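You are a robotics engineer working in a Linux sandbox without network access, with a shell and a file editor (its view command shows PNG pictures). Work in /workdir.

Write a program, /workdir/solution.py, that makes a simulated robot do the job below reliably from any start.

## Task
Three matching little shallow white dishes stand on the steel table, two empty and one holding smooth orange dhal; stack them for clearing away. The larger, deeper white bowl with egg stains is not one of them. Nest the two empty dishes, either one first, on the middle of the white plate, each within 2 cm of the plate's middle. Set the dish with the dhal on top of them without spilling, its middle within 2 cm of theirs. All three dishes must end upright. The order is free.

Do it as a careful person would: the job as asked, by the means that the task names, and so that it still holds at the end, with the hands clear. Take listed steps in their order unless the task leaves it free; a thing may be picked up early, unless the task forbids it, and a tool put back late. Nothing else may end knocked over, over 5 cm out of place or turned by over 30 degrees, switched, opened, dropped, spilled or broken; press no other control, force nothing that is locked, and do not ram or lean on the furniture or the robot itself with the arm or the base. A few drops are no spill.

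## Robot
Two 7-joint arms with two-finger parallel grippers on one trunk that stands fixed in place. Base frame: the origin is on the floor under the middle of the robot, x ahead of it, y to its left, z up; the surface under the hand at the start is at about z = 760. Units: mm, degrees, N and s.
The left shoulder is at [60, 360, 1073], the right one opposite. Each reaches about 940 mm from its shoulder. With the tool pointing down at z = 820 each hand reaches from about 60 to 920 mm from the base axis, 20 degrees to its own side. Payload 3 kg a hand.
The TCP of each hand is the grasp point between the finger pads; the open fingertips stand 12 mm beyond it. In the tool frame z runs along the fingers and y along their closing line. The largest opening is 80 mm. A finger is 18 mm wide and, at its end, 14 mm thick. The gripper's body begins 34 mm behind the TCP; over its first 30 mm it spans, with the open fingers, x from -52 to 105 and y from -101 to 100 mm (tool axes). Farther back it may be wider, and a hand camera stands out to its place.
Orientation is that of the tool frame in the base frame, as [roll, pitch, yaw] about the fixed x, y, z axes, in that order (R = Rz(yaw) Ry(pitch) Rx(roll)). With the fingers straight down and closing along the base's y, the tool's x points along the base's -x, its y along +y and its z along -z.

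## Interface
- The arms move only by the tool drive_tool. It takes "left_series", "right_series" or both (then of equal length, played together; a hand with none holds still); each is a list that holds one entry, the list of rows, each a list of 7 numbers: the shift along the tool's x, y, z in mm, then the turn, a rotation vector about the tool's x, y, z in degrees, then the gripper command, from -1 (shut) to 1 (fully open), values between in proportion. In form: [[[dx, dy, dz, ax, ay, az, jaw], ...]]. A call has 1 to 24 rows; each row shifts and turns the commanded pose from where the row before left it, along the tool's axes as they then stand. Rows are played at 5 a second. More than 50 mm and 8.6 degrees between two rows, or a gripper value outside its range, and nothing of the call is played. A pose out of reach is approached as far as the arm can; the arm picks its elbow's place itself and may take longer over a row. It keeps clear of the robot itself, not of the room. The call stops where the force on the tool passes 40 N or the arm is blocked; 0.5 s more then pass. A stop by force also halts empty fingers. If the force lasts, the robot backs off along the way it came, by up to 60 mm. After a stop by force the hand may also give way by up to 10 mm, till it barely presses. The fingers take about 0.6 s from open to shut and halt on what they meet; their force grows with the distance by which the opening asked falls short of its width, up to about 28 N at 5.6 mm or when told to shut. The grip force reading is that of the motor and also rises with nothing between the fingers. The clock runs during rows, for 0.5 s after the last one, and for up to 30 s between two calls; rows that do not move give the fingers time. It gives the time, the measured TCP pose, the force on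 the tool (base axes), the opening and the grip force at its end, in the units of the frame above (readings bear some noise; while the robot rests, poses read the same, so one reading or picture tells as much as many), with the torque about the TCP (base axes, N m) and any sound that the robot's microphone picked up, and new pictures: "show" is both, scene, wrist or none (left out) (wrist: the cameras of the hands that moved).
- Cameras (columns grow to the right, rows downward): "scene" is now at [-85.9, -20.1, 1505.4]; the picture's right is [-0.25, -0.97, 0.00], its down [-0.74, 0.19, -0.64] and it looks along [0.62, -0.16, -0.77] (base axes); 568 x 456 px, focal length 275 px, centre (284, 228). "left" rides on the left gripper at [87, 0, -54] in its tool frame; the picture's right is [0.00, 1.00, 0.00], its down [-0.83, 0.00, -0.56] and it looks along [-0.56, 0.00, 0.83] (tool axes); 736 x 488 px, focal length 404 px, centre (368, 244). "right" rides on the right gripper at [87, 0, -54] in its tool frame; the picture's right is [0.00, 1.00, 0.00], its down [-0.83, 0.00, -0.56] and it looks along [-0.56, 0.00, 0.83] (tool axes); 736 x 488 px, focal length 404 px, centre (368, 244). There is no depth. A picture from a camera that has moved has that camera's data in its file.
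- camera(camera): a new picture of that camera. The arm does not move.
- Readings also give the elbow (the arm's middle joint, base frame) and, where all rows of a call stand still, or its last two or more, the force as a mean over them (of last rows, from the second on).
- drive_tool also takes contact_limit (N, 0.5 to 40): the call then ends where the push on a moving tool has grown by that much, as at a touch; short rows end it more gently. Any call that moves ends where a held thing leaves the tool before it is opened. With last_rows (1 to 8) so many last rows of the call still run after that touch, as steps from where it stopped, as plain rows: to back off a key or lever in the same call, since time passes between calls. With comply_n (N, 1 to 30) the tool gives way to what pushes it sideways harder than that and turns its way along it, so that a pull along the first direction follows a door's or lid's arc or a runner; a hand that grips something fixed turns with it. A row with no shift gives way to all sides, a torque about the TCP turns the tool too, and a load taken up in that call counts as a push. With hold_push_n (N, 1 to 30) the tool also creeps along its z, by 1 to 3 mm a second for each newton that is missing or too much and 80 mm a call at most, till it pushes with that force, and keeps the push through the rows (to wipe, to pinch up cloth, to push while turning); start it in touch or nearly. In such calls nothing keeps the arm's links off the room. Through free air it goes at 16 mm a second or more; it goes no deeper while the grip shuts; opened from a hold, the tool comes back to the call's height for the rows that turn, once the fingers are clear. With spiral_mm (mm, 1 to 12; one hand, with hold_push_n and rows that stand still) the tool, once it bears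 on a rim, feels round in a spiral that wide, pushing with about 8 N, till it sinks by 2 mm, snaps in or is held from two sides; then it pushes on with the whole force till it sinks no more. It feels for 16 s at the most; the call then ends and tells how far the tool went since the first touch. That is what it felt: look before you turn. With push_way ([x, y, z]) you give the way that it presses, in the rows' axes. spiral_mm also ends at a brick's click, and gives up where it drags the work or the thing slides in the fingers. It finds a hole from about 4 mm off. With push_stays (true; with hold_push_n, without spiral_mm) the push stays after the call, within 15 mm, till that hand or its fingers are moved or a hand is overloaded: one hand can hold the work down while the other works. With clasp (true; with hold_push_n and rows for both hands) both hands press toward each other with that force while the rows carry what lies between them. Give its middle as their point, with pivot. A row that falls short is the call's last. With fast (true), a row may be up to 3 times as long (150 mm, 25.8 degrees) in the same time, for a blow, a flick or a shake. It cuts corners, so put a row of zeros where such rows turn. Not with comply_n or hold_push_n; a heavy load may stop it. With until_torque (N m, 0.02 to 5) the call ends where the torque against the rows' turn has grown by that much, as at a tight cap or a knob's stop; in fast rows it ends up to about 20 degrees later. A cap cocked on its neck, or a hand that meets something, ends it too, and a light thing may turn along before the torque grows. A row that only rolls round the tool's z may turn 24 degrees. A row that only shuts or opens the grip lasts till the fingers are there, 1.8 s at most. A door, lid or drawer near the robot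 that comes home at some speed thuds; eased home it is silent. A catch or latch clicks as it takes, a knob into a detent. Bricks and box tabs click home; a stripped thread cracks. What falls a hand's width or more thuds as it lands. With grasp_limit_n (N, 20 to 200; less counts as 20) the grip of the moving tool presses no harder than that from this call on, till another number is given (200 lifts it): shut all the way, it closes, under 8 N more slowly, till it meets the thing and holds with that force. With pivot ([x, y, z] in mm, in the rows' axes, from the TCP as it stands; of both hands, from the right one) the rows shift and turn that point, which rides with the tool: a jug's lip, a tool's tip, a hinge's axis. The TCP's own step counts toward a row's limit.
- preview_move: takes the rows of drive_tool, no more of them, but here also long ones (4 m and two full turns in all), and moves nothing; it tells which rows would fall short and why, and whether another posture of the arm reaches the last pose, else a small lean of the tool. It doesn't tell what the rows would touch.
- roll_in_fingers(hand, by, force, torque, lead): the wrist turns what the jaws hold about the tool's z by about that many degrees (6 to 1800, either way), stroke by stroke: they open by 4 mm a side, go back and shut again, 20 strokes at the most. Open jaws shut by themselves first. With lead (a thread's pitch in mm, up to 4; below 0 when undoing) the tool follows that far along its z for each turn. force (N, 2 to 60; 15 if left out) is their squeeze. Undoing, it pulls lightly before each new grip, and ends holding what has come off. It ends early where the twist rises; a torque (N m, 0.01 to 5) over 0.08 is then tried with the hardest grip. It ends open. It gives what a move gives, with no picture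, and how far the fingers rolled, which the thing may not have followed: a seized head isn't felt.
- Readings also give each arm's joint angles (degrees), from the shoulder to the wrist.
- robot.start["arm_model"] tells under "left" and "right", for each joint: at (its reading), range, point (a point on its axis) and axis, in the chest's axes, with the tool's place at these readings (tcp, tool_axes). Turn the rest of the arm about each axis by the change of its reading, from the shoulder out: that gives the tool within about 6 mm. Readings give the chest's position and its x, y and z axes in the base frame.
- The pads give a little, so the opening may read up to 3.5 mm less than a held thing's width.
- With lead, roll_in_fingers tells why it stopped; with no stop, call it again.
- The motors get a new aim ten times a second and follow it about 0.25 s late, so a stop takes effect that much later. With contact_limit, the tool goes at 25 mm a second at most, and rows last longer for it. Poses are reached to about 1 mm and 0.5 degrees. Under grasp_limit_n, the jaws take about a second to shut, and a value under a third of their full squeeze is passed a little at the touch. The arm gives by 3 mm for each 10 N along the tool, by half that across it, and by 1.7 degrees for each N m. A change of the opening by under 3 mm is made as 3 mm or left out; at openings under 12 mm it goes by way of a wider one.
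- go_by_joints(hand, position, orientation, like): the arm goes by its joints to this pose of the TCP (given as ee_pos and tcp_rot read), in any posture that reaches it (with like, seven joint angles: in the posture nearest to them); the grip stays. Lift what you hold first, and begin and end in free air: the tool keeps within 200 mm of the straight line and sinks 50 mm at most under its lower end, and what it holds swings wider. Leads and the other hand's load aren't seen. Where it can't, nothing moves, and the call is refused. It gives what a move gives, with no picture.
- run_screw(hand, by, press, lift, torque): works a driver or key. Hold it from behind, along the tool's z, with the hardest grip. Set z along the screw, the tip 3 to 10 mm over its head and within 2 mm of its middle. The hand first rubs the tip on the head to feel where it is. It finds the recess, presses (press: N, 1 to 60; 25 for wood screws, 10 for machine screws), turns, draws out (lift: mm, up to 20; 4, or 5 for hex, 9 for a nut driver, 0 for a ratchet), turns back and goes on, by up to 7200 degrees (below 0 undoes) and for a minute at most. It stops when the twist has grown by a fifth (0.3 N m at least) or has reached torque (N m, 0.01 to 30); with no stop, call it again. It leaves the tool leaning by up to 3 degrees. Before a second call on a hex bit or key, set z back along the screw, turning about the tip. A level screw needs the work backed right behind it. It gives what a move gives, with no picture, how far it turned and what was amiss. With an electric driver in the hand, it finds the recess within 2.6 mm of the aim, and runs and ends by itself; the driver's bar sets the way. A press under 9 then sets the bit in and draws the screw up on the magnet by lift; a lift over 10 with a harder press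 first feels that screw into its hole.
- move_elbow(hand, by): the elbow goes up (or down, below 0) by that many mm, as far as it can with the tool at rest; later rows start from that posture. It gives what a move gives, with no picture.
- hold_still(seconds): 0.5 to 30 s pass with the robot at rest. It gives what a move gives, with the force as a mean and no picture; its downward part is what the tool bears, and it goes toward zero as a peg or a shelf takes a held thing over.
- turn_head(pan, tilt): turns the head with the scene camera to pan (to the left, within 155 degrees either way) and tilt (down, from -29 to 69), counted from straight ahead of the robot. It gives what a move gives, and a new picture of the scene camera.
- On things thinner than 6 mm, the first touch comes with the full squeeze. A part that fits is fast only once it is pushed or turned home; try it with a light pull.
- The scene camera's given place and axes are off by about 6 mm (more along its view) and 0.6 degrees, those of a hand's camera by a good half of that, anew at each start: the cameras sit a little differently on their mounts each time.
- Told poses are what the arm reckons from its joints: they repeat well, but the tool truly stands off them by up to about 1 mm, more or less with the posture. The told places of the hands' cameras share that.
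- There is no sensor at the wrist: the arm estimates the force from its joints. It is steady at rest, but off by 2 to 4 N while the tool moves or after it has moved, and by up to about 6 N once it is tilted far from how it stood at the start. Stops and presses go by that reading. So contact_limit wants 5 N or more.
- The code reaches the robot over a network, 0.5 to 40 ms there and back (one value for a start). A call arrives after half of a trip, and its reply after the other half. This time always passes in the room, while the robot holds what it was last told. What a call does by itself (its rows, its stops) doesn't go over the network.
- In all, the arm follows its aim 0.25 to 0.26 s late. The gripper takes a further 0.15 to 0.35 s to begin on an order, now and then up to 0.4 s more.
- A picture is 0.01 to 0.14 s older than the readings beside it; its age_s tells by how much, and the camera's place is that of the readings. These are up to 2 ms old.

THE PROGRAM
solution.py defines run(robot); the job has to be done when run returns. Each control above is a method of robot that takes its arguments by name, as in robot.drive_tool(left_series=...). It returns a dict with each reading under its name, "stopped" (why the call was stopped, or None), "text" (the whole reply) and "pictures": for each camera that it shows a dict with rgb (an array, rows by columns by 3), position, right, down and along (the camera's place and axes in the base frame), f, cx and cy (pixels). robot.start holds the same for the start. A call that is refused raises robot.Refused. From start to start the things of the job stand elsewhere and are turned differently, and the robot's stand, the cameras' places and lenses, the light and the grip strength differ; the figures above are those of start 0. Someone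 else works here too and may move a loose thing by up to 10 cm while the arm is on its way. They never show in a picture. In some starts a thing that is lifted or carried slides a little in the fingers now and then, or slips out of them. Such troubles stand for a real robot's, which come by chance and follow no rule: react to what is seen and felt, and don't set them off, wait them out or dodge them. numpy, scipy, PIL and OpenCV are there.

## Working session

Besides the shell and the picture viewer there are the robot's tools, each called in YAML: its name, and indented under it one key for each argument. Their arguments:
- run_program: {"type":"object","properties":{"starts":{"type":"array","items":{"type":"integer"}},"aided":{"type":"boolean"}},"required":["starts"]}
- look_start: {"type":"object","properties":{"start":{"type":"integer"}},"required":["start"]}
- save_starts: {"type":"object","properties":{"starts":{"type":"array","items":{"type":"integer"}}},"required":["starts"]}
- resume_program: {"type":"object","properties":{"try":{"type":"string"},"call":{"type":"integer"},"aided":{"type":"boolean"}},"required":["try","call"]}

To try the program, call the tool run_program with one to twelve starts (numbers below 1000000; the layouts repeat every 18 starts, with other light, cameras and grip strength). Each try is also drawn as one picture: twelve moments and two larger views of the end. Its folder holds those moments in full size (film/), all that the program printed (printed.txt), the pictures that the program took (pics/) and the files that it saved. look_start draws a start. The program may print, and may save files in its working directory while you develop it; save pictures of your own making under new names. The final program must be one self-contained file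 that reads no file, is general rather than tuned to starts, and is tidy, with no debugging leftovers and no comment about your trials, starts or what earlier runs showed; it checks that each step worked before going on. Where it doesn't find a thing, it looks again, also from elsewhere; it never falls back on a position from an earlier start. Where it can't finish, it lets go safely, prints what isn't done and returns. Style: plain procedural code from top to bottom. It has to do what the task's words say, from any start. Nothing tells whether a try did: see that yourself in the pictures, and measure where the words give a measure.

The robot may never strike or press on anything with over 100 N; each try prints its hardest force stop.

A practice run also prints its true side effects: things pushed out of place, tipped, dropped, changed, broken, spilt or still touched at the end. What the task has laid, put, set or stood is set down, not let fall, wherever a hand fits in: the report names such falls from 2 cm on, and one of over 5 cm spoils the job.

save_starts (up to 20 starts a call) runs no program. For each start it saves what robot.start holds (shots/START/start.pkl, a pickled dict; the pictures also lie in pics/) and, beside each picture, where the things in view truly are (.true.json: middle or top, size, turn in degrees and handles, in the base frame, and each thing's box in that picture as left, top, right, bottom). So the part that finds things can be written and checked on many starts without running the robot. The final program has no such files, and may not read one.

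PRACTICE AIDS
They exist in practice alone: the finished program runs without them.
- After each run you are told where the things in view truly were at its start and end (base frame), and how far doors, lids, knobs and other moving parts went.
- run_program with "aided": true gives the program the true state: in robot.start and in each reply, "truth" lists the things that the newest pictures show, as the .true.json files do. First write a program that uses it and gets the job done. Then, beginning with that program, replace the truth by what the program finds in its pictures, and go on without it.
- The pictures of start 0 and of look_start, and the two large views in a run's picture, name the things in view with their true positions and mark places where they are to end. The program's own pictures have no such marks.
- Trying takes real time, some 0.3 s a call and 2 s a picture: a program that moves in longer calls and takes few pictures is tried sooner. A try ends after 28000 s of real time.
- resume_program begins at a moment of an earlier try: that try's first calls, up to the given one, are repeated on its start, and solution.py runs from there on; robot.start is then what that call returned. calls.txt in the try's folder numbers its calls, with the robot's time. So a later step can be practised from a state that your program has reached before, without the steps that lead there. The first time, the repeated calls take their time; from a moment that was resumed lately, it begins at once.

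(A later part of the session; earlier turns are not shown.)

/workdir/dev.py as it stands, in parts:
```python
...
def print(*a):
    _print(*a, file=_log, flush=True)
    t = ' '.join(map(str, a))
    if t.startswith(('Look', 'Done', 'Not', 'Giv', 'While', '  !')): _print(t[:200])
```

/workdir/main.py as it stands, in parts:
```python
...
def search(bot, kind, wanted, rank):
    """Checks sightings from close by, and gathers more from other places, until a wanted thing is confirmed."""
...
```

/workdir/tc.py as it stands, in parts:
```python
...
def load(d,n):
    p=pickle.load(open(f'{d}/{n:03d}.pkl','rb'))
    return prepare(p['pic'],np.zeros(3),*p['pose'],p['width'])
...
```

run_program:
  starts: [11,12,13,14,15,16,17]

```text
start 11: the program ran to its end; ended at 506 s after 363 calls; force stops 0; side effects: none; picture: runs/014_start11/film.png
truly, at the start (base frame, mm): dhal dish middle [696.0, 73.0, 778.0], turned -164.0 degrees; used plate middle [751.0, -101.0, 770.0], turned -178.0 degrees; dhal dish middle [515.0, 2.0, 778.0], turned 9.0 degrees; dhal dish middle [513.0, -389.0, 778.0], turned -143.0 degrees; oil brush middle [750.0, -395.0, 766.0], turned -78.0 degrees; dough crumb middle [670.0, 265.0, 761.0], turned -90.0 degrees; steel turner middle [550.0, -650.0, 770.0], turned -90.0 degrees; egg middle [504.0, 462.0, 856.0], turned 1.0 degrees; steel oil dish middle [890.0, -390.0, 784.0], turned -90.0 degrees
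truly, at the end (base frame, mm): dhal dish middle [750.0, -99.0, 784.0], turned -144.0 degrees; used plate middle [751.0, -101.0, 770.0], turned -178.0 degrees; dhal dish middle [751.0, -100.0, 804.0], turned 122.0 degrees; dhal dish middle [753.0, -100.0, 824.0], turned 131.0 degrees; egg middle [504.0, 462.0, 856.0], turned 1.0 degrees; egg middle [534.0, 521.0, 840.0], turned -20.0 degrees; egg middle [562.0, 494.0, 820.0], turned 135.0 degrees; egg middle [522.0, 583.0, 826.0], turned 90.0 degrees; egg middle [565.0, 559.0, 820.0], turned -18.0 degrees; egg middle [559.0, 609.0, 827.0], turned 163.0 degrees; steel basin middle [604.0, 511.0, 822.0], turned -90.0 degrees; egg middle [599.0, 431.0, 785.0], turned 173.0 degrees; egg middle [611.0, 579.0, 822.0], turned 93.0 degrees; steel turner middle [550.0, -650.0, 770.0], turned -90.0 degrees; egg middle [603.0, 514.0, 786.0], turned 80.0 degrees; egg middle [610.0, 620.0, 838.0], turned -32.0 degrees
Looking again: the dish slid in the fingers
  !play left [595.   -5.9 814.6] goal [595.   -6.6 814.8] stopped in row 3 (left hand): the held thing left the tool; the commanded pose is now the measured one [68.1, 41.6, -32.2, 111.8, 47.5, 23.5, 
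While putting the dish back: the dish slipped out of the fingers
  !play left [685.  -61.7 845.8] goal [728.3 -63.3 846.8] None [163.8, -94.7, -91.2, 80.8, -95.8, 74.6, -84.9] ['left hand out of reach, approached as far as the arm can: row 4 (row 4: joint 1 at its 
Looking again: the dish could not be carried on
  !play left [628.  -63.3 846.6] goal [627.5 -62.9 846.6] stopped in row 4 (left hand): the held thing left the tool; the commanded pose is now the measured one [163.8, -69.1, -113.7, 94.6, -72.0, 52.
Looking again: the dish slipped out of the fingers
  !play left [686.6 -61.1 845.6] goal [728.9 -61.8 845.2] None [163.6, -95.6, -90.4, 80.7, -96.8, 74.9, -85.4] ['left hand out of reach, approached as far as the arm can: row 4 (row 4: joint 1 at its 
Looking again: the dish could not be carried on
  !play left [599.  -22.1 809.8] goal [619.   11.8 811.4] stopped in row 6 (left hand): the held thing left the tool; the commanded pose is now the measured one [48.9, 45.5, -18.4, 91.4, 26.2, 56.3, -
Looking again: the dish slipped out of the fingers
Looking again: the dish slid in the fingers
  !play left [530.2 -18.1 810.1] goal [530.  -18.8 810.2] stopped in row 2 (left hand): the held thing left the tool; the commanded pose is now the measured one [59.2, 32.8, -18.4, 119.9, 58.1, 21.9, 
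While putting the dish back: the dish slipped out of the fingers
Looking again: the dish in the fingers could not be made out
Done: the three dishes are stacked on the plate, the dhal on top.

start 12: the program ran to its end; ended at 153 s after 112 calls; force stops 0; side effects: none; picture: runs/014_start12/film.png
truly, at the start (base frame, mm): dhal dish middle [884.0, 187.0, 778.0], turned -93.0 degrees; used plate middle [780.0, 0.0, 770.0], turned -90.0 degrees; dhal dish middle [587.0, 98.0, 778.0], turned -155.0 degrees; dhal dish middle [584.0, -310.0, 778.0], turned 65.0 degrees; dough crumb middle [720.0, 365.0, 761.0], turned -90.0 degrees; dough crumb middle [741.0, 364.0, 761.0], turned -90.0 degrees; oil brush middle [800.0, -295.0, 766.0], turned -78.0 degrees; fried crumb middle [795.0, 421.0, 761.0], turned -90.0 degrees; egg middle [554.0, 562.0, 856.0], turned 1.0 degrees; egg middle [613.0, 594.0, 820.0], turned 135.0 degrees; egg middle [677.0, 569.0, 786.0], turned -135.0 degrees; egg middle [728.0, 560.0, 785.0], turned 119.0 degrees; egg middle [584.0, 620.0, 840.0], turned -20.0 degrees; blue paper slip middle [836.0, 485.0, 760.0], its own corners [[829.0, 515.0, 760.0], [818.0, 459.0, 760.0], [843.0, 455.0, 760.0], [854.0, 511.0, 760.0]], 100% lying open; steel basin middle [654.0, 611.0, 822.0], turned -90.0 degrees; square steel pan middle [890.0, 476.0, 810.0], turned -124.0 degrees
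truly, at the end (base frame, mm): dhal dish middle [779.0, 1.0, 784.0], turned -106.0 degrees; used plate middle [780.0, 0.0, 770.0], turned -90.0 degrees; dhal dish middle [779.0, 3.0, 804.0], turned -124.0 degrees; dhal dish middle [779.0, 3.0, 824.0], turned 67.0 degrees; egg middle [554.0, 562.0, 856.0], turned 1.0 degrees; egg middle [584.0, 620.0, 840.0], turned -20.0 degrees; egg middle [613.0, 594.0, 820.0], turned 135.0 degrees; steel turner middle [600.0, -550.0, 770.0], turned -90.0 degrees; egg middle [649.0, 531.0, 785.0], turned 173.0 degrees; egg middle [615.0, 659.0, 820.0], turned -18.0 degrees; steel basin middle [654.0, 611.0, 822.0], turned -90.0 degrees
Done: the three dishes are stacked on the plate, the dhal on top.

start 13: the program ran to its end; ended at 171 s after 124 calls; force stops 0; side effects: none; picture: runs/014_start13/film.png
truly, at the start (base frame, mm): dhal dish middle [861.0, 60.0, 778.0], turned 101.0 degrees; used plate middle [730.0, -100.0, 770.0], turned -90.0 degrees; dhal dish middle [515.0, -63.0, 778.0], turned 89.0 degrees; dhal dish middle [545.0, -348.0, 778.0], turned -81.0 degrees; egg middle [522.0, 583.0, 826.0], turned 90.0 degrees; egg middle [499.0, 540.0, 823.0], turned -55.0 degrees; egg middle [504.0, 462.0, 856.0], turned 1.0 degrees; egg middle [533.0, 521.0, 840.0], turned -20.0 degrees; egg middle [558.0, 609.0, 827.0], turned 163.0 degrees; egg middle [499.0, 488.0, 817.0], turned 36.0 degrees; egg middle [565.0, 559.0, 820.0], turned -18.0 degrees; egg middle [610.0, 620.0, 838.0], turned -32.0 degrees; egg middle [542.0, 570.0, 785.0], turned -45.0 degrees; egg middle [562.0, 494.0, 820.0], turned 135.0 degrees; egg middle [610.0, 579.0, 822.0], turned 93.0 degrees; egg middle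 [555.0, 525.0, 785.0], turned 169.0 degrees
truly, at the end (base frame, mm): dhal dish middle [730.0, -98.0, 784.0], turned 87.0 degrees; used plate middle [730.0, -100.0, 770.0], turned -90.0 degrees; dhal dish middle [731.0, -98.0, 804.0], turned 103.0 degrees; dhal dish middle [732.0, -98.0, 824.0], turned -139.0 degrees; egg middle [504.0, 462.0, 856.0], turned 1.0 degrees; egg middle [533.0, 521.0, 840.0], turned -20.0 degrees; egg middle [499.0, 540.0, 823.0], turned -55.0 degrees; egg middle [562.0, 494.0, 820.0], turned 135.0 degrees; egg middle [565.0, 559.0, 820.0], turned -18.0 degrees; egg middle [558.0, 609.0, 827.0], turned 163.0 degrees; egg middle [579.0, 473.0, 785.0], turned 149.0 degrees; steel basin middle [603.0, 511.0, 822.0], turned -90.0 degrees; egg middle [599.0, 431.0, 785.0], turned 173.0 degrees; steel turner middle [550.0, -650.0, 770.0], turned -90.0 degrees; egg middle [610.0, 579.0, 822.0], turned 93.0 degrees; egg middle [603.0, 514.0, 786.0], turned 80.0 degrees
Looking again: the dish is no longer where it was
Done: the three dishes are stacked on the plate, the dhal on top.

start 14: the program ran to its end; ended at 246 s after 170 calls; force stops 0; side effects: spilled 10 ml or g; something was spilt; picture: runs/014_start14/film.png
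truly, at the start (base frame, mm): dhal dish middle [830.0, 224.0, 778.0], turned 125.0 degrees; used plate middle [671.0, -26.0, 770.0], turned -179.0 degrees; dhal dish middle [479.0, 125.0, 778.0], turned -142.0 degrees; dhal dish middle [500.0, -59.0, 778.0], turned 62.0 degrees; egg middle [454.0, 562.0, 856.0], turned 1.0 degrees; dough crumb middle [620.0, 365.0, 761.0], turned -90.0 degrees; egg middle [474.0, 543.0, 820.0], turned -7.0 degrees; dough crumb middle [641.0, 364.0, 761.0], turned -90.0 degrees; egg middle [591.0, 519.0, 785.0], turned 87.0 degrees; egg middle [549.0, 531.0, 785.0], turned 173.0 degrees; egg middle [502.0, 531.0, 785.0], turned -166.0 degrees; oil brush middle [700.0, -295.0, 766.0], turned -78.0 degrees; egg middle [512.0, 594.0, 820.0], turned 135.0 degrees; steel tongs middle [845.0, -76.0, 775.0], turned -93.0 degrees; egg middle [577.0, 569.0, 786.0], turned -135.0 degrees; egg middle [483.0, 621.0, 840.0], turned -20.0 degrees
truly, at the end (base frame, mm): dhal dish middle [676.0, -21.0, 784.0], turned 131.0 degrees; used plate middle [671.0, -26.0, 770.0], turned -179.0 degrees; dhal dish middle [677.0, -21.0, 804.0], turned -115.0 degrees; dhal dish middle [677.0, -21.0, 824.0], turned 45.0 degrees; egg middle [454.0, 562.0, 856.0], turned 1.0 degrees; egg middle [483.0, 621.0, 840.0], turned -20.0 degrees; egg middle [512.0, 594.0, 820.0], turned 135.0 degrees; steel turner middle [500.0, -550.0, 770.0], turned -90.0 degrees; egg middle [472.0, 683.0, 826.0], turned 90.0 degrees; steel basin middle [553.0, 611.0, 822.0], turned -90.0 degrees; egg middle [577.0, 569.0, 786.0], turned -135.0 degrees; egg middle [508.0, 709.0, 827.0], turned 163.0 degrees; egg middle [628.0, 560.0, 785.0], turned 119.0 degrees; egg middle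 [608.0, 601.0, 785.0], turned 64.0 degrees; egg middle [560.0, 720.0, 838.0], turned -32.0 degrees
Looking again: the dish is no longer where it was
  !play left [683.1 156.1 817.3] goal [676.  134.1 815.9] stopped in row 6 (left hand): the held thing left the tool; the commanded pose is now the measured one [-22.2, 46.1, 40.2, 108.9, -53.2, 29.2,
Looking again: the dish slipped out of the fingers
  !play left [658.8  12.7 827.2] goal [658.6  14.  827.2] stopped in row 6 (left hand): the held thing left the tool; the commanded pose is now the measured one [-4.2, 47.8, 36.1, 100.0, -28.7, 33.1, 
Looking again: the dish slipped out of the fingers
  !play right [588.4 -83.6 865.4] goal [588.3 -82.5 864.9] stopped in row 4 (right hand): the held thing left the tool; the commanded pose is now the measured one [-109.0, -36.5, 130.8, 114.7, 55.0, 5
Looking again: the dish slipped out of the fingers
Done: the three dishes are stacked on the plate, the dhal on top.

start 15: the program ran to its end; ended at 184 s after 133 calls; force stops 0; side effects: none; picture: runs/014_start15/film.png
truly, at the start (base frame, mm): dhal dish middle [844.0, 174.0, 778.0], turned -105.0 degrees; used plate middle [730.0, 0.0, 770.0], turned -90.0 degrees; dhal dish middle [567.0, 85.0, 778.0], turned 135.0 degrees; dhal dish middle [513.0, -222.0, 778.0], turned -31.0 degrees; dough crumb middle [670.0, 365.0, 761.0], turned -90.0 degrees; dough crumb middle [691.0, 364.0, 761.0], turned -90.0 degrees; egg middle [504.0, 562.0, 856.0], turned 1.0 degrees; fried crumb middle [745.0, 421.0, 761.0], turned -90.0 degrees; egg middle [563.0, 594.0, 820.0], turned 135.0 degrees; egg middle [627.0, 569.0, 786.0], turned -135.0 degrees; egg middle [579.0, 573.0, 785.0], turned 149.0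 degrees; egg middle [678.0, 560.0, 785.0], turned 119.0 degrees; egg middle [534.0, 621.0, 840.0], turned -20.0 degrees; steel basin middle [604.0, 611.0, 822.0], turned -90.0 degrees; oil brush middle [750.0, -295.0, 766.0], turned -78.0 degrees; blue paper slip middle [786.0, 485.0, 760.0], its own corners [[779.0, 515.0, 760.0], [768.0, 459.0, 760.0], [793.0, 455.0, 760.0], [804.0, 511.0, 760.0]], 100% lying open
truly, at the end (base frame, mm): dhal dish middle [730.0, 0.0, 784.0], turned -104.0 degrees; used plate middle [730.0, 0.0, 770.0], turned -90.0 degrees; dhal dish middle [731.0, -1.0, 804.0], turned 121.0 degrees; dhal dish middle [733.0, -3.0, 824.0], turned 5.0 degrees; egg middle [504.0, 562.0, 856.0], turned 1.0 degrees; egg middle [534.0, 621.0, 840.0], turned -20.0 degrees; egg middle [563.0, 594.0, 820.0], turned 135.0 degrees; steel turner middle [550.0, -550.0, 770.0], turned -90.0 degrees; egg middle [522.0, 683.0, 826.0], turned 90.0 degrees; steel basin middle [604.0, 611.0, 822.0], turned -90.0 degrees; egg middle [627.0, 569.0, 786.0], turned -135.0 degrees; egg middle [603.0, 614.0, 786.0], turned 80.0 degrees; egg middle [611.0, 679.0, 822.0], turned 93.0 degrees
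Looking again: the dish is no longer where it was
Done: the three dishes are stacked on the plate, the dhal on top.

start 16: the program ran to its end; ended at 205 s after 133 calls; force stops 0; side effects: none; picture: runs/014_start16/film.png
truly, at the start (base frame, mm): dhal dish middle [831.0, 185.0, 778.0], turned -51.0 degrees; used plate middle [800.0, -61.0, 770.0], turned 12.0 degrees; dhal dish middle [570.0, 47.0, 778.0], turned 104.0 degrees; dhal dish middle [597.0, -179.0, 778.0], turned 82.0 degrees; dough crumb middle [720.0, 365.0, 761.0], turned -90.0 degrees; dough crumb middle [741.0, 364.0, 761.0], turned -90.0 degrees; egg middle [554.0, 562.0, 856.0], turned 1.0 degrees; fried crumb middle [795.0, 421.0, 761.0], turned -90.0 degrees; egg middle [613.0, 594.0, 820.0], turned 135.0 degrees; egg middle [677.0, 569.0, 786.0], turned -135.0 degrees; egg middle [728.0, 560.0, 785.0], turned 119.0 degrees; egg middle [584.0, 620.0, 840.0], turned -20.0 degrees; blue paper slip middle [836.0, 485.0, 760.0], its own corners [[829.0, 515.0, 760.0], [818.0, 459.0, 760.0], [843.0, 455.0, 760.0], [854.0, 511.0, 760.0]], 100% lying open; steel basin middle [654.0, 611.0, 822.0], turned -90.0 degrees; square steel pan middle [890.0, 476.0, 810.0], turned -124.0 degrees; egg middle [708.0, 601.0, 785.0], turned 64.0 degrees
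truly, at the end (base frame, mm): dhal dish middle [799.0, -58.0, 784.0], turned -50.0 degrees; used plate middle [800.0, -61.0, 770.0], turned 12.0 degrees; dhal dish middle [799.0, -59.0, 804.0], turned 73.0 degrees; dhal dish middle [799.0, -59.0, 824.0], turned 112.0 degrees; egg middle [554.0, 562.0, 856.0], turned 1.0 degrees; egg middle [584.0, 620.0, 840.0], turned -20.0 degrees; steel turner middle [600.0, -550.0, 770.0], turned -90.0 degrees; egg middle [613.0, 594.0, 820.0], turned 135.0 degrees; egg middle [615.0, 659.0, 820.0], turned -18.0 degrees; steel basin middle [654.0, 611.0, 822.0], turned -90.0 degrees
Looking again: the dish slid in the fingers
Done: the three dishes are stacked on the plate, the dhal on top.

start 17: the program ran to its end; ended at 210 s after 159 calls; force stops 0; side effects: none; picture: runs/014_start17/film.png
truly, at the start (base frame, mm): dhal dish middle [847.0, 58.0, 778.0], turned -109.0 degrees; used plate middle [780.0, -100.0, 770.0], turned -90.0 degrees; dhal dish middle [553.0, -35.0, 778.0], turned -35.0 degrees; dhal dish middle [611.0, -200.0, 778.0], turned -73.0 degrees; dough crumb middle [720.0, 265.0, 761.0], turned -90.0 degrees; dough crumb middle [741.0, 264.0, 761.0], turned -90.0 degrees; egg middle [554.0, 462.0, 856.0], turned 1.0 degrees; fried crumb middle [795.0, 321.0, 761.0], turned -90.0 degrees; egg middle [612.0, 494.0, 820.0], turned 135.0 degrees; egg middle [677.0, 469.0, 786.0], turned -135.0 degrees; egg middle [728.0, 460.0, 785.0], turned 119.0 degrees; oil brush middle [800.0, -395.0, 766.0], turned -78.0 degrees; egg middle [584.0, 520.0, 840.0], turned -20.0 degrees; steel basin middle [654.0, 511.0, 822.0], turned -90.0 degrees; blue paper slip middle [836.0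, 385.0, 760.0], its own corners [[829.0, 415.0, 760.0], [818.0, 359.0, 760.0], [843.0, 355.0, 760.0], [854.0, 411.0, 760.0]], 100% lying open; square steel pan middle [890.0, 376.0, 810.0], turned -124.0 degrees
truly, at the end (base frame, mm): dhal dish middle [786.0, -96.0, 784.0], turned -94.0 degrees; used plate middle [780.0, -100.0, 770.0], turned -90.0 degrees; dhal dish middle [787.0, -96.0, 804.0], turned -17.0 degrees; dhal dish middle [787.0, -95.0, 824.0], turned -84.0 degrees; egg middle [554.0, 462.0, 856.0], turned 1.0 degrees; egg middle [584.0, 520.0, 840.0], turned -20.0 degrees; egg middle [572.0, 583.0, 826.0], turned 90.0 degrees; egg middle [612.0, 494.0, 820.0], turned 135.0 degrees; egg middle [615.0, 559.0, 820.0], turned -18.0 degrees; egg middle [609.0, 609.0, 827.0], turned 163.0 degrees; steel basin middle [654.0, 511.0, 822.0], turned -90.0 degrees; egg middle [649.0, 431.0, 785.0], turned 173.0 degrees; steel turner middle [600.0, -650.0, 770.0], turned -90.0 degrees; egg middle [661.0, 579.0, 822.0], turned 93.0 degrees; egg middle [653.0, 514.0, 786.0], turned 80.0 degrees; egg middle [660.0, 620.0, 838.0], turned -32.0 degrees
Looking again: the dish slid in the fingers
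Looking again: the dish in the fingers could not be made out
  !play left [743.1 -80.4 826.1] goal [743.1 -80.8 825.8] stopped in row 1 (left hand): the held thing left the tool; the commanded pose is now the measured one [14.7, 66.0, 30.7, 61.0, -36.7, 48.6, -
While putting the dish back: the dish slipped out of the fingers
Looking again: the dish in the fingers could not be made out
  !play right [ 645.8 -102.7  800.6] goal [ 644.7 -101.8  797.6] stopped in row 3 (right hand): the held thing left the tool; the commanded pose is now the measured one [-113.8, -53.0, 130.0, 104.5, 6
While putting the dish back: the dish slipped out of the fingers
Done: the three dishes are stacked on the plate, the dhal on top.
```

```bash
cd /workdir && cat > summ.py <<'E'
import sys,glob,re
for pat in sys.argv[1:]:
  for d in sorted(glob.glob(f'runs/{pat}*')):
    try: L=open(d+'/log.txt').read().split('\n')
    except FileNotFoundError: continue
    out=d[5:]; wide=0
    for l in L:
        if ' wide ' in l and not l.startswith('#0'): out+=' w'
        if l.startswith('plan'):
            m=re.search(r"'hand': '(\w).*'lean': (\d+).*\}, ([\d.]+), \[(\d+)",l)
            out+=f"\n   {m[1]} lean{m[2]} c{m[3]} h{m[4]} d:" if m else '\n   NOPLAN'
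        if ' hold ' in l: out+=' '+re.search(r'depth ([-\d.]+)',l)[1]
        if l.startswith('  seat'): out+=' seat '+' '.join(re.search(r'(m[\d.]+) (s[\d.]+)',l).groups())
        if l.startswith('  set'): out+=' set'+re.sub(r' +',' ',l[5:].split(' F')[0])+(' stop' if 'stopped' in l else ' free')
        if l.startswith(('Look','Not','Giv','While','  !')): out+=' <'+l[:60]+'>'
    print(out)
E
python3 summ.py 013 014
```

```text
013_start1
   l lean14 c2.5 h16 d: 15.0 14.4 14.1 14.3 seat m0.98 s0.43 set True [-0.1 -0.2 -0.8] stop
   r lean14 c1.8 h16 d: 14.4 14.5 14.6 14.8 seat m1.00 s0.47 set True [1.1 0.6 0.2] stop
   r lean14 c3.0 h16 d: 15.1 15.0 14.8 14.9 seat m0.89 s0.50 set True [ 0.8 0.7 -0.2] stop
013_start10
   r lean14 c1.9 h16 d: <Looking again: the dish is no longer where it was>
   l lean14 c1.7 h16 d: 15.8 16.0 15.5 15.7 seat m1.00 s0.48 set True [0.2 0.3 0.7] stop
   l lean14 c1.9 h16 d: 15.3 15.0 15.4 15.3 seat m0.83 s0.48 set True [0.6 0.4 1. ] stop w
   l lean14 c1.0 h16 d: 16.2 15.6 15.7 16.4 seat m0.90 s0.46 set True [1.1 0.4 1.7] stop
013_start2
   l lean14 c1.0 h16 d: 14.8 14.6 15.2 15.1 seat m0.98 s0.57 set True [-0.4 -0.6 0.9] stop w w w w w
   r lean14 c3.6 h16 d: 14.7 14.7 14.6 14.4 seat m0.97 s0.48 set True [-0.2 0. -0.4] stop
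   l lean14 c1.0 h16 d: 15.1 15.9 15.8 15.5 seat m0.89 s0.48 set True [0.2 0.3 0.2] stop
013_start3
   l lean14 c0.9 h16 d: 15.2 15.3 14.7 14.5 seat m1.00 s0.45 set True [ 0.3 -0.1 0. ] stop w
   l lean14 c1.8 h16 d: 14.9 14.5 14.6 13.6 seat m0.79 s0.49 set True [ 0.2 -0.7 -0.3] stop
   l lean14 c0.9 h16 d: 14.3 13.4 13.4 12.7 seat m0.91 s0.49 set True [ 0.4 0.5 -1.6] free
013_start4
   l lean14 c1.7 h16 d: 14.7 14.3 17.2 14.6 seat m0.95 s0.46 set True [ 0.8 -0.3 -0.4] stop
   r lean14 c1.2 h16 d: 14.1 14.0 13.8 14.0 seat m0.95 s0.47 set True [0.6 0.5 0.3] stop
   l lean14 c1.2 h16 d: 15.3 14.7 14.0 14.1 seat m0.80 s0.48 set True [ 0.1 -0.3 -1.2] free
013_start5
   l lean14 c2.4 h16 d: <Looking again: the dish is no longer where it was>
   l lean14 c1.7 h16 d: 12.8 12.7 12.9 15.9 seat m0.96 s0.56 set True [ 0.6 -0. 1.4] stop w
   r lean14 c1.3 h16 d: 16.1 15.4 15.7 15.6 seat m0.86 s0.47 set True [-0.4 0. 1.6] stop
   l lean14 c1.4 h16 d: 16.2 15.3 14.2 13.3 seat m0.91 s0.47 set True [ 0.3 0.2 -0.7] stop
013_start6
   r lean14 c1.6 h16 d: 15.8 15.6 16.1 15.7 seat m1.00 s0.53 set True [0.8 0.1 1.3] stop w
   r lean14 c2.0 h16 d: 16.2 15.2 15.5 13.5 seat m0.86 s0.47 set True [-0. 0.6 -0.4] stop w w
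   r lean14 c3.5 h16 d: 16.0 15.5 15.9 16.2 seat m0.83 s0.48 set True [0.8 0.7 1.4] stop
013_start7
   l lean14 c1.2 h16 d: 13.8 14.7 14.7 13.6 seat m1.00 s0.45 set True [ 0.1 -0.2 -0.5] stop w
   l lean14 c1.6 h16 d: <Looking again: the dish is no longer where it was>
   r lean14 c1.5 h16 d: 17.2 17.0 16.8 17.1 seat m0.96 s0.49 set True [0.4 0.2 1. ] stop w w
   r lean14 c1.7 h16 d: 15.6 15.5 15.8 9.3 seat m0.93 s0.47 set True [ 0.3 -0.4 -0.4] stop
014_start11
   l lean14 c2.2 h16 d: 9.5 10.8 10.3 9.1 seat m1.00 s0.46 set True [ 1.1 -0.2 0. ] stop
   l lean14 c1.8 h16 d: 15.6 -0.6 <Looking again: the dish slid in the fingers> <  !play left [595.   -5.9 814.6] goal [595.   -6.6 814.8] st> <While putting the dish back: the dish slipped out of the fin>
   NOPLAN
   l lean14 c0.1 h16 d: 14.6 15.7 set True [1. 0.5 1.5] stop
   l lean14 c2.8 h16 d: 14.7 14.6 15.3 <  !play left [685.  -61.7 845.8] goal [728.3 -63.3 846.8] No> <Looking again: the dish could not be carried on> set True [ 0.2 -0.4 1.2] stop
   l lean14 c2.4 h16 d: 17.0 15.1 <  !play left [628.  -63.3 846.6] goal [627.5 -62.9 846.6] st> <Looking again: the dish slipped out of the fingers>
   NOPLAN
   l lean14 c0.1 h44 d: 15.4 17.0 set True [-0.2 -0.5 1.2] stop
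   l lean14 c2.4 h16 d: 16.1 16.3 16.5 <  !play left [686.6 -61.1 845.6] goal [728.9 -61.8 845.2] No> <Looking again: the dish could not be carried on> set True [-0.7 0.1 0.8] stop
   NOPLAN
   l lean14 c0.1 h16 d: 13.2 <  !play left [599.  -22.1 809.8] goal [619.   11.8 811.4] st> <Looking again: the dish slipped out of the fingers>
   l lean14 c1.5 h16 d: 4.4 <Looking again: the dish slid in the fingers> <  !play left [530.2 -18.1 810.1] goal [530.  -18.8 810.2] st> <While putting the dish back: the dish slipped out of the fin>
   l lean14 c1.5 h16 d: 16.0 15.8 14.4 14.9 seat m0.92 s0.47 set True [ 1. -0.8 -0.1] free
   r lean14 c3.6 h16 d: 16.5 <Looking again: the dish in the fingers could not be made out> set stop
   r lean14 c0.0 h16 d: 15.4 15.2 15.7 15.8 seat m0.83 s0.48 set True [0.6 0.1 1. ] stop
014_start12
   l lean14 c2.7 h16 d: 13.7 12.2 11.5 13.4 seat m1.00 s0.46 set True [ 0.4 -0.2 -1.3] stop w
   l lean14 c2.0 h16 d: 12.4 11.8 12.1 10.5 seat m0.91 s0.50 set True [ 0. -0.8 -2.6] free w w
   r lean14 c3.8 h16 d: 15.7 15.7 14.4 15.1 seat m0.94 s0.47 set True [ 0.8 -0.3 0.7] stop
014_start13
   l lean14 c3.5 h16 d: 16.5 14.9 13.6 14.2 seat m1.00 s0.44 set True [ 0.1 -0.7 -1.1] free
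   l lean14 c2.1 h16 d: <Looking again: the dish is no longer where it was>
   l lean14 c1.7 h16 d: 14.5 14.6 14.2 14.3 seat m0.86 s0.50 set True [-0.1 0.3 -0.1] stop
   r lean14 c1.9 h16 d: 15.6 17.1 16.7 17.0 seat m0.95 s0.47 set True [ 0.3 -0.2 1.1] stop
014_start14
   l lean14 c2.1 h16 d: <Looking again: the dish is no longer where it was>
   l lean14 c2.3 h16 d: 8.6 <  !play left [683.1 156.1 817.3] goal [676.  134.1 815.9] st> <Looking again: the dish slipped out of the fingers>
   l lean14 c0.4 h16 d: 14.5 14.8 14.7 <  !play left [658.8  12.7 827.2] goal [658.6  14.  827.2] st> <Looking again: the dish slipped out of the fingers> w
   l lean14 c1.5 h16 d: 14.3 10.9 11.0 11.1 seat m0.97 s0.48 set True [0.6 0.4 0.4] stop
   r lean14 c1.3 h16 d: 16.4 16.0 <  !play right [588.4 -83.6 865.4] goal [588.3 -82.5 864.9] s> <Looking again: the dish slipped out of the fingers>
   l lean14 c0.0 h71 d: 16.1 15.9 seat m0.90 s0.50 set True [-0.3 0.5 -0.3] stop
014_start15
   l lean14 c0.7 h16 d: <Looking again: the dish is no longer where it was>
   l lean14 c2.1 h16 d: 14.7 15.3 15.4 14.3 seat m1.00 s0.48 set True [ 0.2 -0.3 0.2] stop w
   r lean14 c0.8 h16 d: 15.3 15.6 14.6 16.0 seat m1.00 s0.47 set True [ 0.2 -0.5 1.6] stop
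   l lean14 c1.2 h16 d: 15.9 11.6 11.6 9.4 seat m0.79 s0.50 set True [ 0.4 0.8 -0.5] stop
014_start16
   l lean14 c2.4 h16 d: 12.6 7.9 <Looking again: the dish slid in the fingers> set True [ 0.2 -0.4 -0.1] stop
   l lean14 c1.6 h16 d: 12.6 12.9 12.5 13.1 seat m1.00 s0.49 set True [ 0.1 -0.2 -1. ] stop
   r lean14 c2.7 h16 d: 16.3 16.4 16.6 16.3 seat m0.98 s0.48 set True [ 0.4 -0.7 0.9] stop
   l lean14 c2.2 h16 d: 14.8 12.1 15.2 14.1 seat m0.86 s0.48 set True [ 0.6 -0.1 -0.3] stop
014_start17
   l lean14 c3.5 h16 d: 14.8 4.1 <Looking again: the dish slid in the fingers> set True [ 0.4 -0.2 -0.4] stop
   l lean14 c3.7 h16 d: 14.9 15.6 15.6 <Looking again: the dish in the fingers could not be made out> <  !play left [743.1 -80.4 826.1] goal [743.1 -80.8 825.8] st> <While putting the dish back: the dish slipped out of the fin> w
   r lean14 c3.8 h16 d: 17.0 <Looking again: the dish in the fingers could not be made out> <  !play right [ 645.8 -102.7  800.6] goal [ 644.7 -101.8  79> <While putting the dish back: the dish slipped out of the fin>
   r lean14 c1.6 h16 d: 15.2 15.7 15.5 17.3 seat m0.98 s0.46 set True [0.8 0.3 2. ] stop
   r lean14 c0.4 h16 d: 17.7 16.3 16.6 16.0 seat m0.86 s0.48 set True [0.3 0.2 1.9] stop
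```

```bash
cd /workdir && cut -c1-260 runs/014_start14/log.txt | grep -v wide | tail -32; echo; cat runs/014_start14/calls.txt | sed -n 125,160p | cut -c1-200
```

```text
t84.2 #18 close [670. -26.] P ['[669.6 -26.1 782.5]/1 m1.00 s1.00'] D [] cpu2.1
t94.7 #20 close [721. 134.] P ['[672.1 -28.2 776.3]/1 m0.99 s0.86'] D ['[735.1 175.4 793.1]/0 m0.99 s1.00'] cpu1.9
plan ({'hand': 'left', 'angle': 120, 'facing': 1, 'lean': 14.0, 'yaw': 15}, 0.4, [16, 16, 33, 33]) [669.6 -26.1 801. ] cpu0.2
  #23 hold [733.7 176.2 813.5]/1 depth 14.5 w4.2
  #25 hold [714.3 112.3 811. ]/0 depth 14.8 w4.2
  #27 hold [701.4  72.1 828. ]/0 depth 14.7 w4.2
  !play left [658.8  12.7 827.2] goal [658.6  14.  827.2] stopped in row 6 (left hand): the held thing left the tool; the commanded pose is now the measured one [-4.2, 47.8, 36.1, 100.0, -28.7, 33.1, 58.4] []
Looking again: the dish slipped out of the fingers
t126.4 #29 close [670. -26.] P ['[669.8 -25.9 782.1]/0 m0.96 s1.00'] D ['[675.6 -21.3 801.4]/1 m1.00 s1.00'] cpu2.1
t137.0 #32 close [478. 124.] P ['[672.5 -25.7 776.9]/0 m1.00 s0.60'] D ['[479.4 124.7 791.1]/2 m1.00 s1.00'] cpu2.4
plan ({'hand': 'left', 'angle': 15, 'facing': 1, 'lean': 14.0, 'yaw': 315}, 1.5, [16, 16, 52, 52]) [675.6 -21.3 821. ] cpu0.4
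  #35 hold [481.8 126.9 814.3]/1 depth 14.3 w4.5
  #37 hold [558.6  64.6 807.2]/1 depth 10.9 w4.2
  #39 hold [593.6  39.3 847.8]/1 depth 11.0 w4.2
  #40 hold [675.  -22.2 846.9]/1 depth 11.1 w4.2
  seat [676.5 -21.5 800.5]/0 m0.97 s0.48 expected [675.6 -21.3 821. ]
  set True [0.6 0.4 0.4] F [0.8, -0.3, 0.5] stopped in row 7 (le
t173.4 #42 close [670. -26.] P ['[669.7 -26.7 782.1]/1 m1.00 s0.83'] D ['[675.8 -22.2 820.6]/1 m0.99 s1.00'] cpu2.3
t179.1 #44 close [500. -59.] P ['[669.5 -26.9 781.8]/0 m0.84 s0.88'] D ['[499.4 -58.8 794.6]/1 m1.00 s1.00 dhal'] cpu2.1
plan ({'hand': 'right', 'angle': 315, 'facing': -1, 'lean': 14.0, 'yaw': 15}, 1.3, [16, 16, 71, 71]) [675.8 -22.2 841. ] cpu0.3
  #47 hold [499.  -61.7 812.9]/1 depth 16.4 w4.5
  #49 hold [533.7 -51.2 810.4]/1 depth 16.0 w3.8
  !play right [588.4 -83.6 865.4] goal [588.3 -82.5 864.9] stopped in row 4 (right hand): the held thing left the tool; the commanded pose is now the measured one [-109.0, -36.5, 130.8, 114.7, 55.0, 52.1, -26.3] []
Looking again: the dish slipped out of the fingers
t201.3 #52 close [670. -27.] P ['[670.2 -26.4 781.6]/0 m0.99 s0.73'] D ['[676.4 -22.  819.8]/1 m0.99 s1.00', '[558.7 -77.8 795.6]/1 m0.96 s0.74 dhal'] cpu2.6
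plan ({'hand': 'left', 'angle': 135, 'facing': -1, 'lean': 14.0, 'yaw': 225}, 0.0, [71, 71]) [676.4 -22.  841. ] cpu0.3
  #55 hold [560.8 -76.4 865.8]/4 depth 16.1 w3.0
  #56 hold [676.5 -22.2 866.6]/0 depth 15.9 w3.0
  seat [677.6 -21.3 820.5]/0 m0.90 s0.50 expected [676.4 -22.  841. ]
  set True [-0.3  0.5 -0.3] F [-0.3, -0.6, -1.7] stopped in row 7 (le
t240.2 #58 close [670. -26.] P ['[670.2 -26.2 782.1]/1 m1.00 s0.73'] D ['[677.6 -21.  838.4]/1 m0.91 s1.00 dhal'] cpu2.3
Done: the three dishes are stacked on the plate, the dhal on top.

125 183.0 s drive_tool
126 184.6 s drive_tool
127 184.6 s camera
128 185.5 s drive_tool
129 185.5 s camera
130 187.3 s drive_tool
131 188.8 s drive_tool
132 189.9 s drive_tool
133 189.9 s camera
134 189.9 s camera
135 191.5 s drive_tool
136 191.5 s camera
137 191.6 s camera
138 192.9 s drive_tool
139 194.4 s hold_still
140 195.9 s drive_tool
141 197.3 s drive_tool
142 198.2 s drive_tool
143 199.8 s drive_tool
144 199.8 s camera
145 201.3 s drive_tool
146 201.3 s camera
147 207.8 s drive_tool
148 207.8 s preview_move
149 211.6 s drive_tool
150 213.1 s drive_tool
151 213.1 s camera
152 214.0 s drive_tool
153 214.0 s camera
154 215.8 s drive_tool
155 217.3 s drive_tool
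156 220.2 s drive_tool
157 220.2 s camera
158 222.4 s drive_tool
159 222.4 s camera
160 223.8 s drive_tool
```

```bash
cd /workdir && cut -c1-330 runs/014_start11/log.txt | grep -v wide | sed -n 9,60p
```

```text
  set True [ 1.1 -0.2  0. ] F [0.3, 0.7, -1.0] stopped in row 7 (le
t55.0 #14 close [ 751. -101.] P ['[ 751.1 -100.6  782.8]/0 m0.99 s1.00'] D ['[750.4 -98.4 802.5]/1 m1.00 s1.00'] cpu1.6
t60.2 #16 close [514.  -3.] P ['[750.5 -99.8 782.2]/0 m1.00 s0.64'] D ['[515.1   2.5 797. ]/1 m1.00 s1.00'] cpu1.8
plan ({'hand': 'left', 'angle': 90, 'facing': -1, 'lean': 14.0, 'yaw': 210}, 1.8, [16, 16, 53, 53]) [750.4 -98.4 821. ] cpu0.2
  #19 hold [516.2   1.6 810.2]/0 depth 15.6 w4.4
  #21 hold [617.2 -48.  797.2]/8 depth -0.6 w3.5
Looking again: the dish slid in the fingers
  !play left [595.   -5.9 814.6] goal [595.   -6.6 814.8] stopped in row 3 (left hand): the held thing left the tool; the commanded pose is now the measured one [68.1, 41.6, -32.2, 111.8, 47.5, 23.5, -148.2] []
While putting the dish back: the dish slipped out of the fingers
t96.5 #23 close [ 751. -101.] P ['[ 751.  -100.8  782.9]/0 m0.99 s1.00'] D ['[749.9 -98.7 803.2]/1 m1.00 s1.00'] cpu2.1
t101.7 #25 close [617. -47.] P ['[ 750.9 -100.3  782.3]/0 m1.00 s0.83'] D ['[614.4 -44.2 797.4]/2 m1.00 s1.00'] cpu1.6
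plan None [749.9 -98.7 821. ] cpu0.1
plan ({'hand': 'left', 'angle': 105, 'facing': -1, 'lean': 14.0, 'yaw': 180}, 0.1, [16, 16]) [ 511.  -100.8  795. ] cpu0.4
  #28 hold [614.9 -44.1 809.3]/0 depth 14.6 w3.8
  #30 hold [ 511.9 -100.2  810.8]/1 depth 15.7 w3.8
  set True [1.  0.5 1.5] F [-0.8, 1.6, -0.6] stopped in row 6 (le
t135.9 #32 close [ 751. -101.] P ['[ 751.  -100.6  782.4]/0 m1.00 s1.00'] D ['[750.4 -98.3 801.8]/1 m1.00 s1.00'] cpu1.5
t141.0 #34 close [ 512. -100.] P ['[ 750.4 -100.1  782.8]/0 m1.00 s0.70'] D ['[ 509.7 -100.2  796.6]/1 m1.00 s1.00'] cpu1.9
plan ({'hand': 'left', 'angle': 90, 'facing': -1, 'lean': 14.0, 'yaw': 210}, 2.8, [16, 16, 53, 53]) [750.4 -98.3 821. ] cpu0.3
  #37 hold [ 512.2 -100.9  809.8]/0 depth 14.7 w3.6
  #39 hold [604.8 -99.6 809.7]/0 depth 14.6 w3.6
  #41 hold [648.2 -97.8 849.9]/0 depth 15.3 w3.6
  !play left [685.  -61.7 845.8] goal [728.3 -63.3 846.8] None [163.8, -94.7, -91.2, 80.8, -95.8, 74.6, -84.9] ['left hand out of reach, approached as far as the arm can: row 4 (row 4: joint 1 at its end (1 is at the shoulder); short by 9.0 mm and 0.0 degrees)']
Looking again: the dish could not be carried on
  set True [ 0.2 -0.4  1.2] F [0.7, -0.3, 0.6] stopped in row 7 (le
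t182.7 #43 close [ 751. -101.] P ['[ 751.  -100.2  782.4]/1 m0.99 s1.00'] D ['[750.6 -97.8 801.5]/1 m1.00 s1.00'] cpu1.5
t188.0 #45 close [ 510. -102.] P ['[749.8 -99.9 783. ]/0 m1.00 s0.70'] D ['[ 509.8 -102.3  795.7]/1 m1.00 s1.00'] cpu1.9
plan ({'hand': 'left', 'angle': 90, 'facing': -1, 'lean': 14.0, 'yaw': 210}, 2.4, [16, 16, 52, 52]) [750.6 -97.8 821. ] cpu0.3
  #48 hold [ 510.5 -101.6  811.3]/1 depth 17.0 w2.5
  #50 hold [ 605.7 -102.5  810.2]/1 depth 15.1 w2.5
  !play left [628.  -63.3 846.6] goal [627.5 -62.9 846.6] stopped in row 4 (left hand): the held thing left the tool; the commanded pose is now the measured one [163.8, -69.1, -113.7, 94.6, -72.0, 52.7, -79.2] []
Looking again: the dish slipped out of the fingers
t223.4 #53 close [ 751. -100.] P ['[ 751.1 -100.4  782.7]/0 m0.99 s0.91'] D ['[749.9 -98.1 802.7]/1 m1.00 s1.00', '[626.9 -85.5 797.5]/3 m1.00 s0.85'] cpu1.9
t228.2 #55 close [627. -86.] P ['[ 750.2 -100.1  782.7]/0 m0.98 s0.77'] D ['[626.6 -85.3 797.1]/5 m1.00 s1.00', '[749.7 -97.9 803.1]/1 m0.96 s0.90'] cpu1.8
plan None [749.9 -98.1 821. ] cpu0.1
plan ({'hand': 'left', 'angle': 105, 'facing': -1, 'lean': 14.0, 'yaw': 180}, 0.1, [44, 44]) [ 511.1 -100.4  795. ] cpu0.4
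  #58 hold [626.6 -85.5 838.5]/4 depth 15.4 w4.2
  #60 hold [512.7 -98.6 840.2]/0 depth 17.0 w4.2
  set True [-0.2 -0.5  1.2] F [0.6, 1.2, 0.4] stopped in row 7 (le
t266.6 #62 close [ 751. -100.] P ['[751.2 -99.9 782.1]/1 m0.98 s1.00'] D ['[750.6 -97.5 801.4]/1 m1.00 s1.00'] cpu1.7
t272.1 #64 close [ 511. -101.] P ['[750.5 -99.8 782.8]/0 m1.00 s0.70'] D ['[ 510.  -100.2  796.4]/1 m1.00 s1.00'] cpu1.8
plan ({'hand': 'left', 'angle': 90, 'facing': -1, 'lean': 14.0, 'yaw': 210}, 2.4, [16, 16, 52, 52]) [750.6 -97.5 821. ] cpu0.3
  #67 hold [ 510.6 -101.4  810.1]/0 depth 16.1 w4.2
  #69 hold [605.6 -97.9 811.3]/0 depth 16.3 w4.2
  #71 hold [648.3 -99.3 848.6]/0 depth 16.5 w4.2
  !play left [686.6 -61.1 845.6] goal [728.9 -61.8 845.2] None [163.6, -95.6, -90.4, 80.7, -96.8, 74.9, -85.4] ['left hand out of reach, approached as far as the arm can: row 4 (row 4: joint 1 at its end (1 is at the shoulder); short by 9.0 mm and 0.0 degrees)']
Looking again: the dish could not be carried on
  set True [-0.7  0.1  0.8] F [-1.4, 0.8, 1.0] stopped in row 8 (le
t314.0 #73 close [ 751. -100.] P ['[ 751.1 -101.   783.1]/1 m0.99 s1.00'] D ['[749.6 -98.9 803.8]/2 m1.00 s1.00'] cpu1.6
t319.3 #75 close [ 510. -101.] P ['[ 750.  -100.4  782.9]/0 m1.00 s0.70'] D ['[ 509.5 -101.   795.9]/1 m1.00 s1.00'] cpu1.6
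plan None [749.6 -98.9 821. ] cpu0.1
plan ({'hand': 'left', 'angle': 0, 'facing': 1, 'lean': 14.0, 'yaw': 285}, 0.1, [16, 16]) [577.9  -1.  795. ] cpu0.4
```

```bash
cd /workdir && grep -n -B3 -A4 "made out" runs/014_start17/log.txt runs/014_start11/log.txt | cut -c1-220
```

```text
runs/014_start17/log.txt-13-  #16 hold [841.   33.3 813.2]/1 depth 14.9 w4.4
runs/014_start17/log.txt-14-  #18 hold [841.7  31.2 812.5]/0 depth 15.6 w4.4
runs/014_start17/log.txt-15-  #20 hold [823.1  -7.4 827.4]/0 depth 15.6 w4.4
runs/014_start17/log.txt:16:Looking again: the dish in the fingers could not be made out
runs/014_start17/log.txt-17-  !play left [743.1 -80.4 826.1] goal [743.1 -80.8 825.8] stopped in row 1 (left hand): the held thing left the tool; the commanded pose is now the measured one [14.7, 66.0, 30.7, 61.0, -36.7,
runs/014_start17/log.txt-18-While putting the dish back: the dish slipped out of the fingers
runs/014_start17/log.txt-19-t96.2 #23 close [ 780. -100.] P ['[ 779.2 -100.2  781.3]/1 m0.97 s1.00'] D ['[786.3 -95.8 801.1]/1 m1.00 s1.00'] cpu1.9
runs/014_start17/log.txt-20-#24 wide ['P[784. -98.]1.00', 'D[ 615. -200.]0.99', 'D[555. -34.]0.92', 'D[795. -97.]0.86']
runs/014_start17/log.txt-21-t111.1 #26 close [555. -34.] P ['[ 779.2 -100.6  782.8]/1 m1.00 s0.50'] D ['[553.  -34.8 797.9]/1 m1.00 s1.00'] cpu2.0
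runs/014_start17/log.txt-22-plan ({'hand': 'right', 'angle': 300, 'facing': -1, 'lean': 14.0, 'yaw': 0}, 3.8, [16, 16, 52, 52]) [786.3 -95.8 821. ] cpu0.2
runs/014_start17/log.txt-23-  #29 hold [554.6 -34.  810.7]/1 depth 17.0 w4.6
runs/014_start17/log.txt:24:Looking again: the dish in the fingers could not be made out
runs/014_start17/log.txt-25-  !play right [ 645.8 -102.7  800.6] goal [ 644.7 -101.8  797.6] stopped in row 3 (right hand): the held thing left the tool; the commanded pose is now the measured one [-113.8, -53.0, 130.0, 
runs/014_start17/log.txt-26-While putting the dish back: the dish slipped out of the fingers
runs/014_start17/log.txt-27-t134.2 #33 close [ 779. -100.] P ['[ 779.5 -100.   781.1]/1 m0.94 s1.00'] D ['[787.1 -95.4 800.2]/2 m1.00 s1.00'] cpu1.9
runs/014_start17/log.txt-28-t139.3 #35 close [646. -60.] P ['[ 779.9 -100.1  782.2]/1 m1.00 s0.84'] D ['[621.5 -36.2 795.9]/1 m1.00 s1.00'] cpu1.8
--
runs/014_start11/log.txt-83-t442.5 #102 close [ 514. -389.] P [] D ['[ 513.5 -388.2  796.4]/1 m1.00 s1.00 dhal'] cpu1.6
runs/014_start11/log.txt-84-plan ({'hand': 'right', 'angle': 0, 'facing': -1, 'lean': 14.0, 'yaw': 0}, 3.6, [16, 16, 73, 73]) [751.8 -99.5 841. ] cpu0.2
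runs/014_start11/log.txt-85-  #105 hold [ 512.9 -388.   811.3]/1 depth 16.5 w3.2
runs/014_start11/log.txt:86:Looking again: the dish in the fingers could not be made out
runs/014_start11/log.txt-87-  set False [ 0.2 -0.3 12.5] F [0.1, -1.3, 3.8] stopped in row 4 (ri
runs/014_start11/log.txt-88-t469.8 #109 close [ 751. -100.] P ['[ 751.2 -100.5  782.6]/0 m0.98 s0.96'] D ['[752.1 -99.7 821.5]/1 m0.97 s1.00'] cpu1.9
runs/014_start11/log.txt-89-t474.9 #111 close [ 660. -213.] P ['[751.3 -99.9 781.8]/1 m0.89 s0.82'] D ['[ 653.8 -207.2  798. ]/2 m0.99 s1.00 dhal'] cpu1.8
runs/014_start11/log.txt-90-plan ({'hand': 'right', 'angle': 255, 'facing': -1, 'lean': 14.0, 'yaw': 345}, 0.0, [16, 16, 72, 72]) [752.1 -99.7 841. ] cpu0.2
```

```bash
cd /workdir && python3 - <<'E'
import pickle
from PIL import Image
L=[('014_start17',21),('014_start17',31),('014_start11',107),('014_start11',21),('014_start14',52),('014_start14',58)]
im=Image.new('RGB',(1472,488*3))
for i,(d,n) in enumerate(L):
    im.paste(Image.fromarray(pickle.load(open(f'runs/{d}/{n:03d}.pkl','rb'))['pic']['rgb']),((i%2)*736,(i//2)*488))
im.save('m.png')
E
```

```text
(no output)
```

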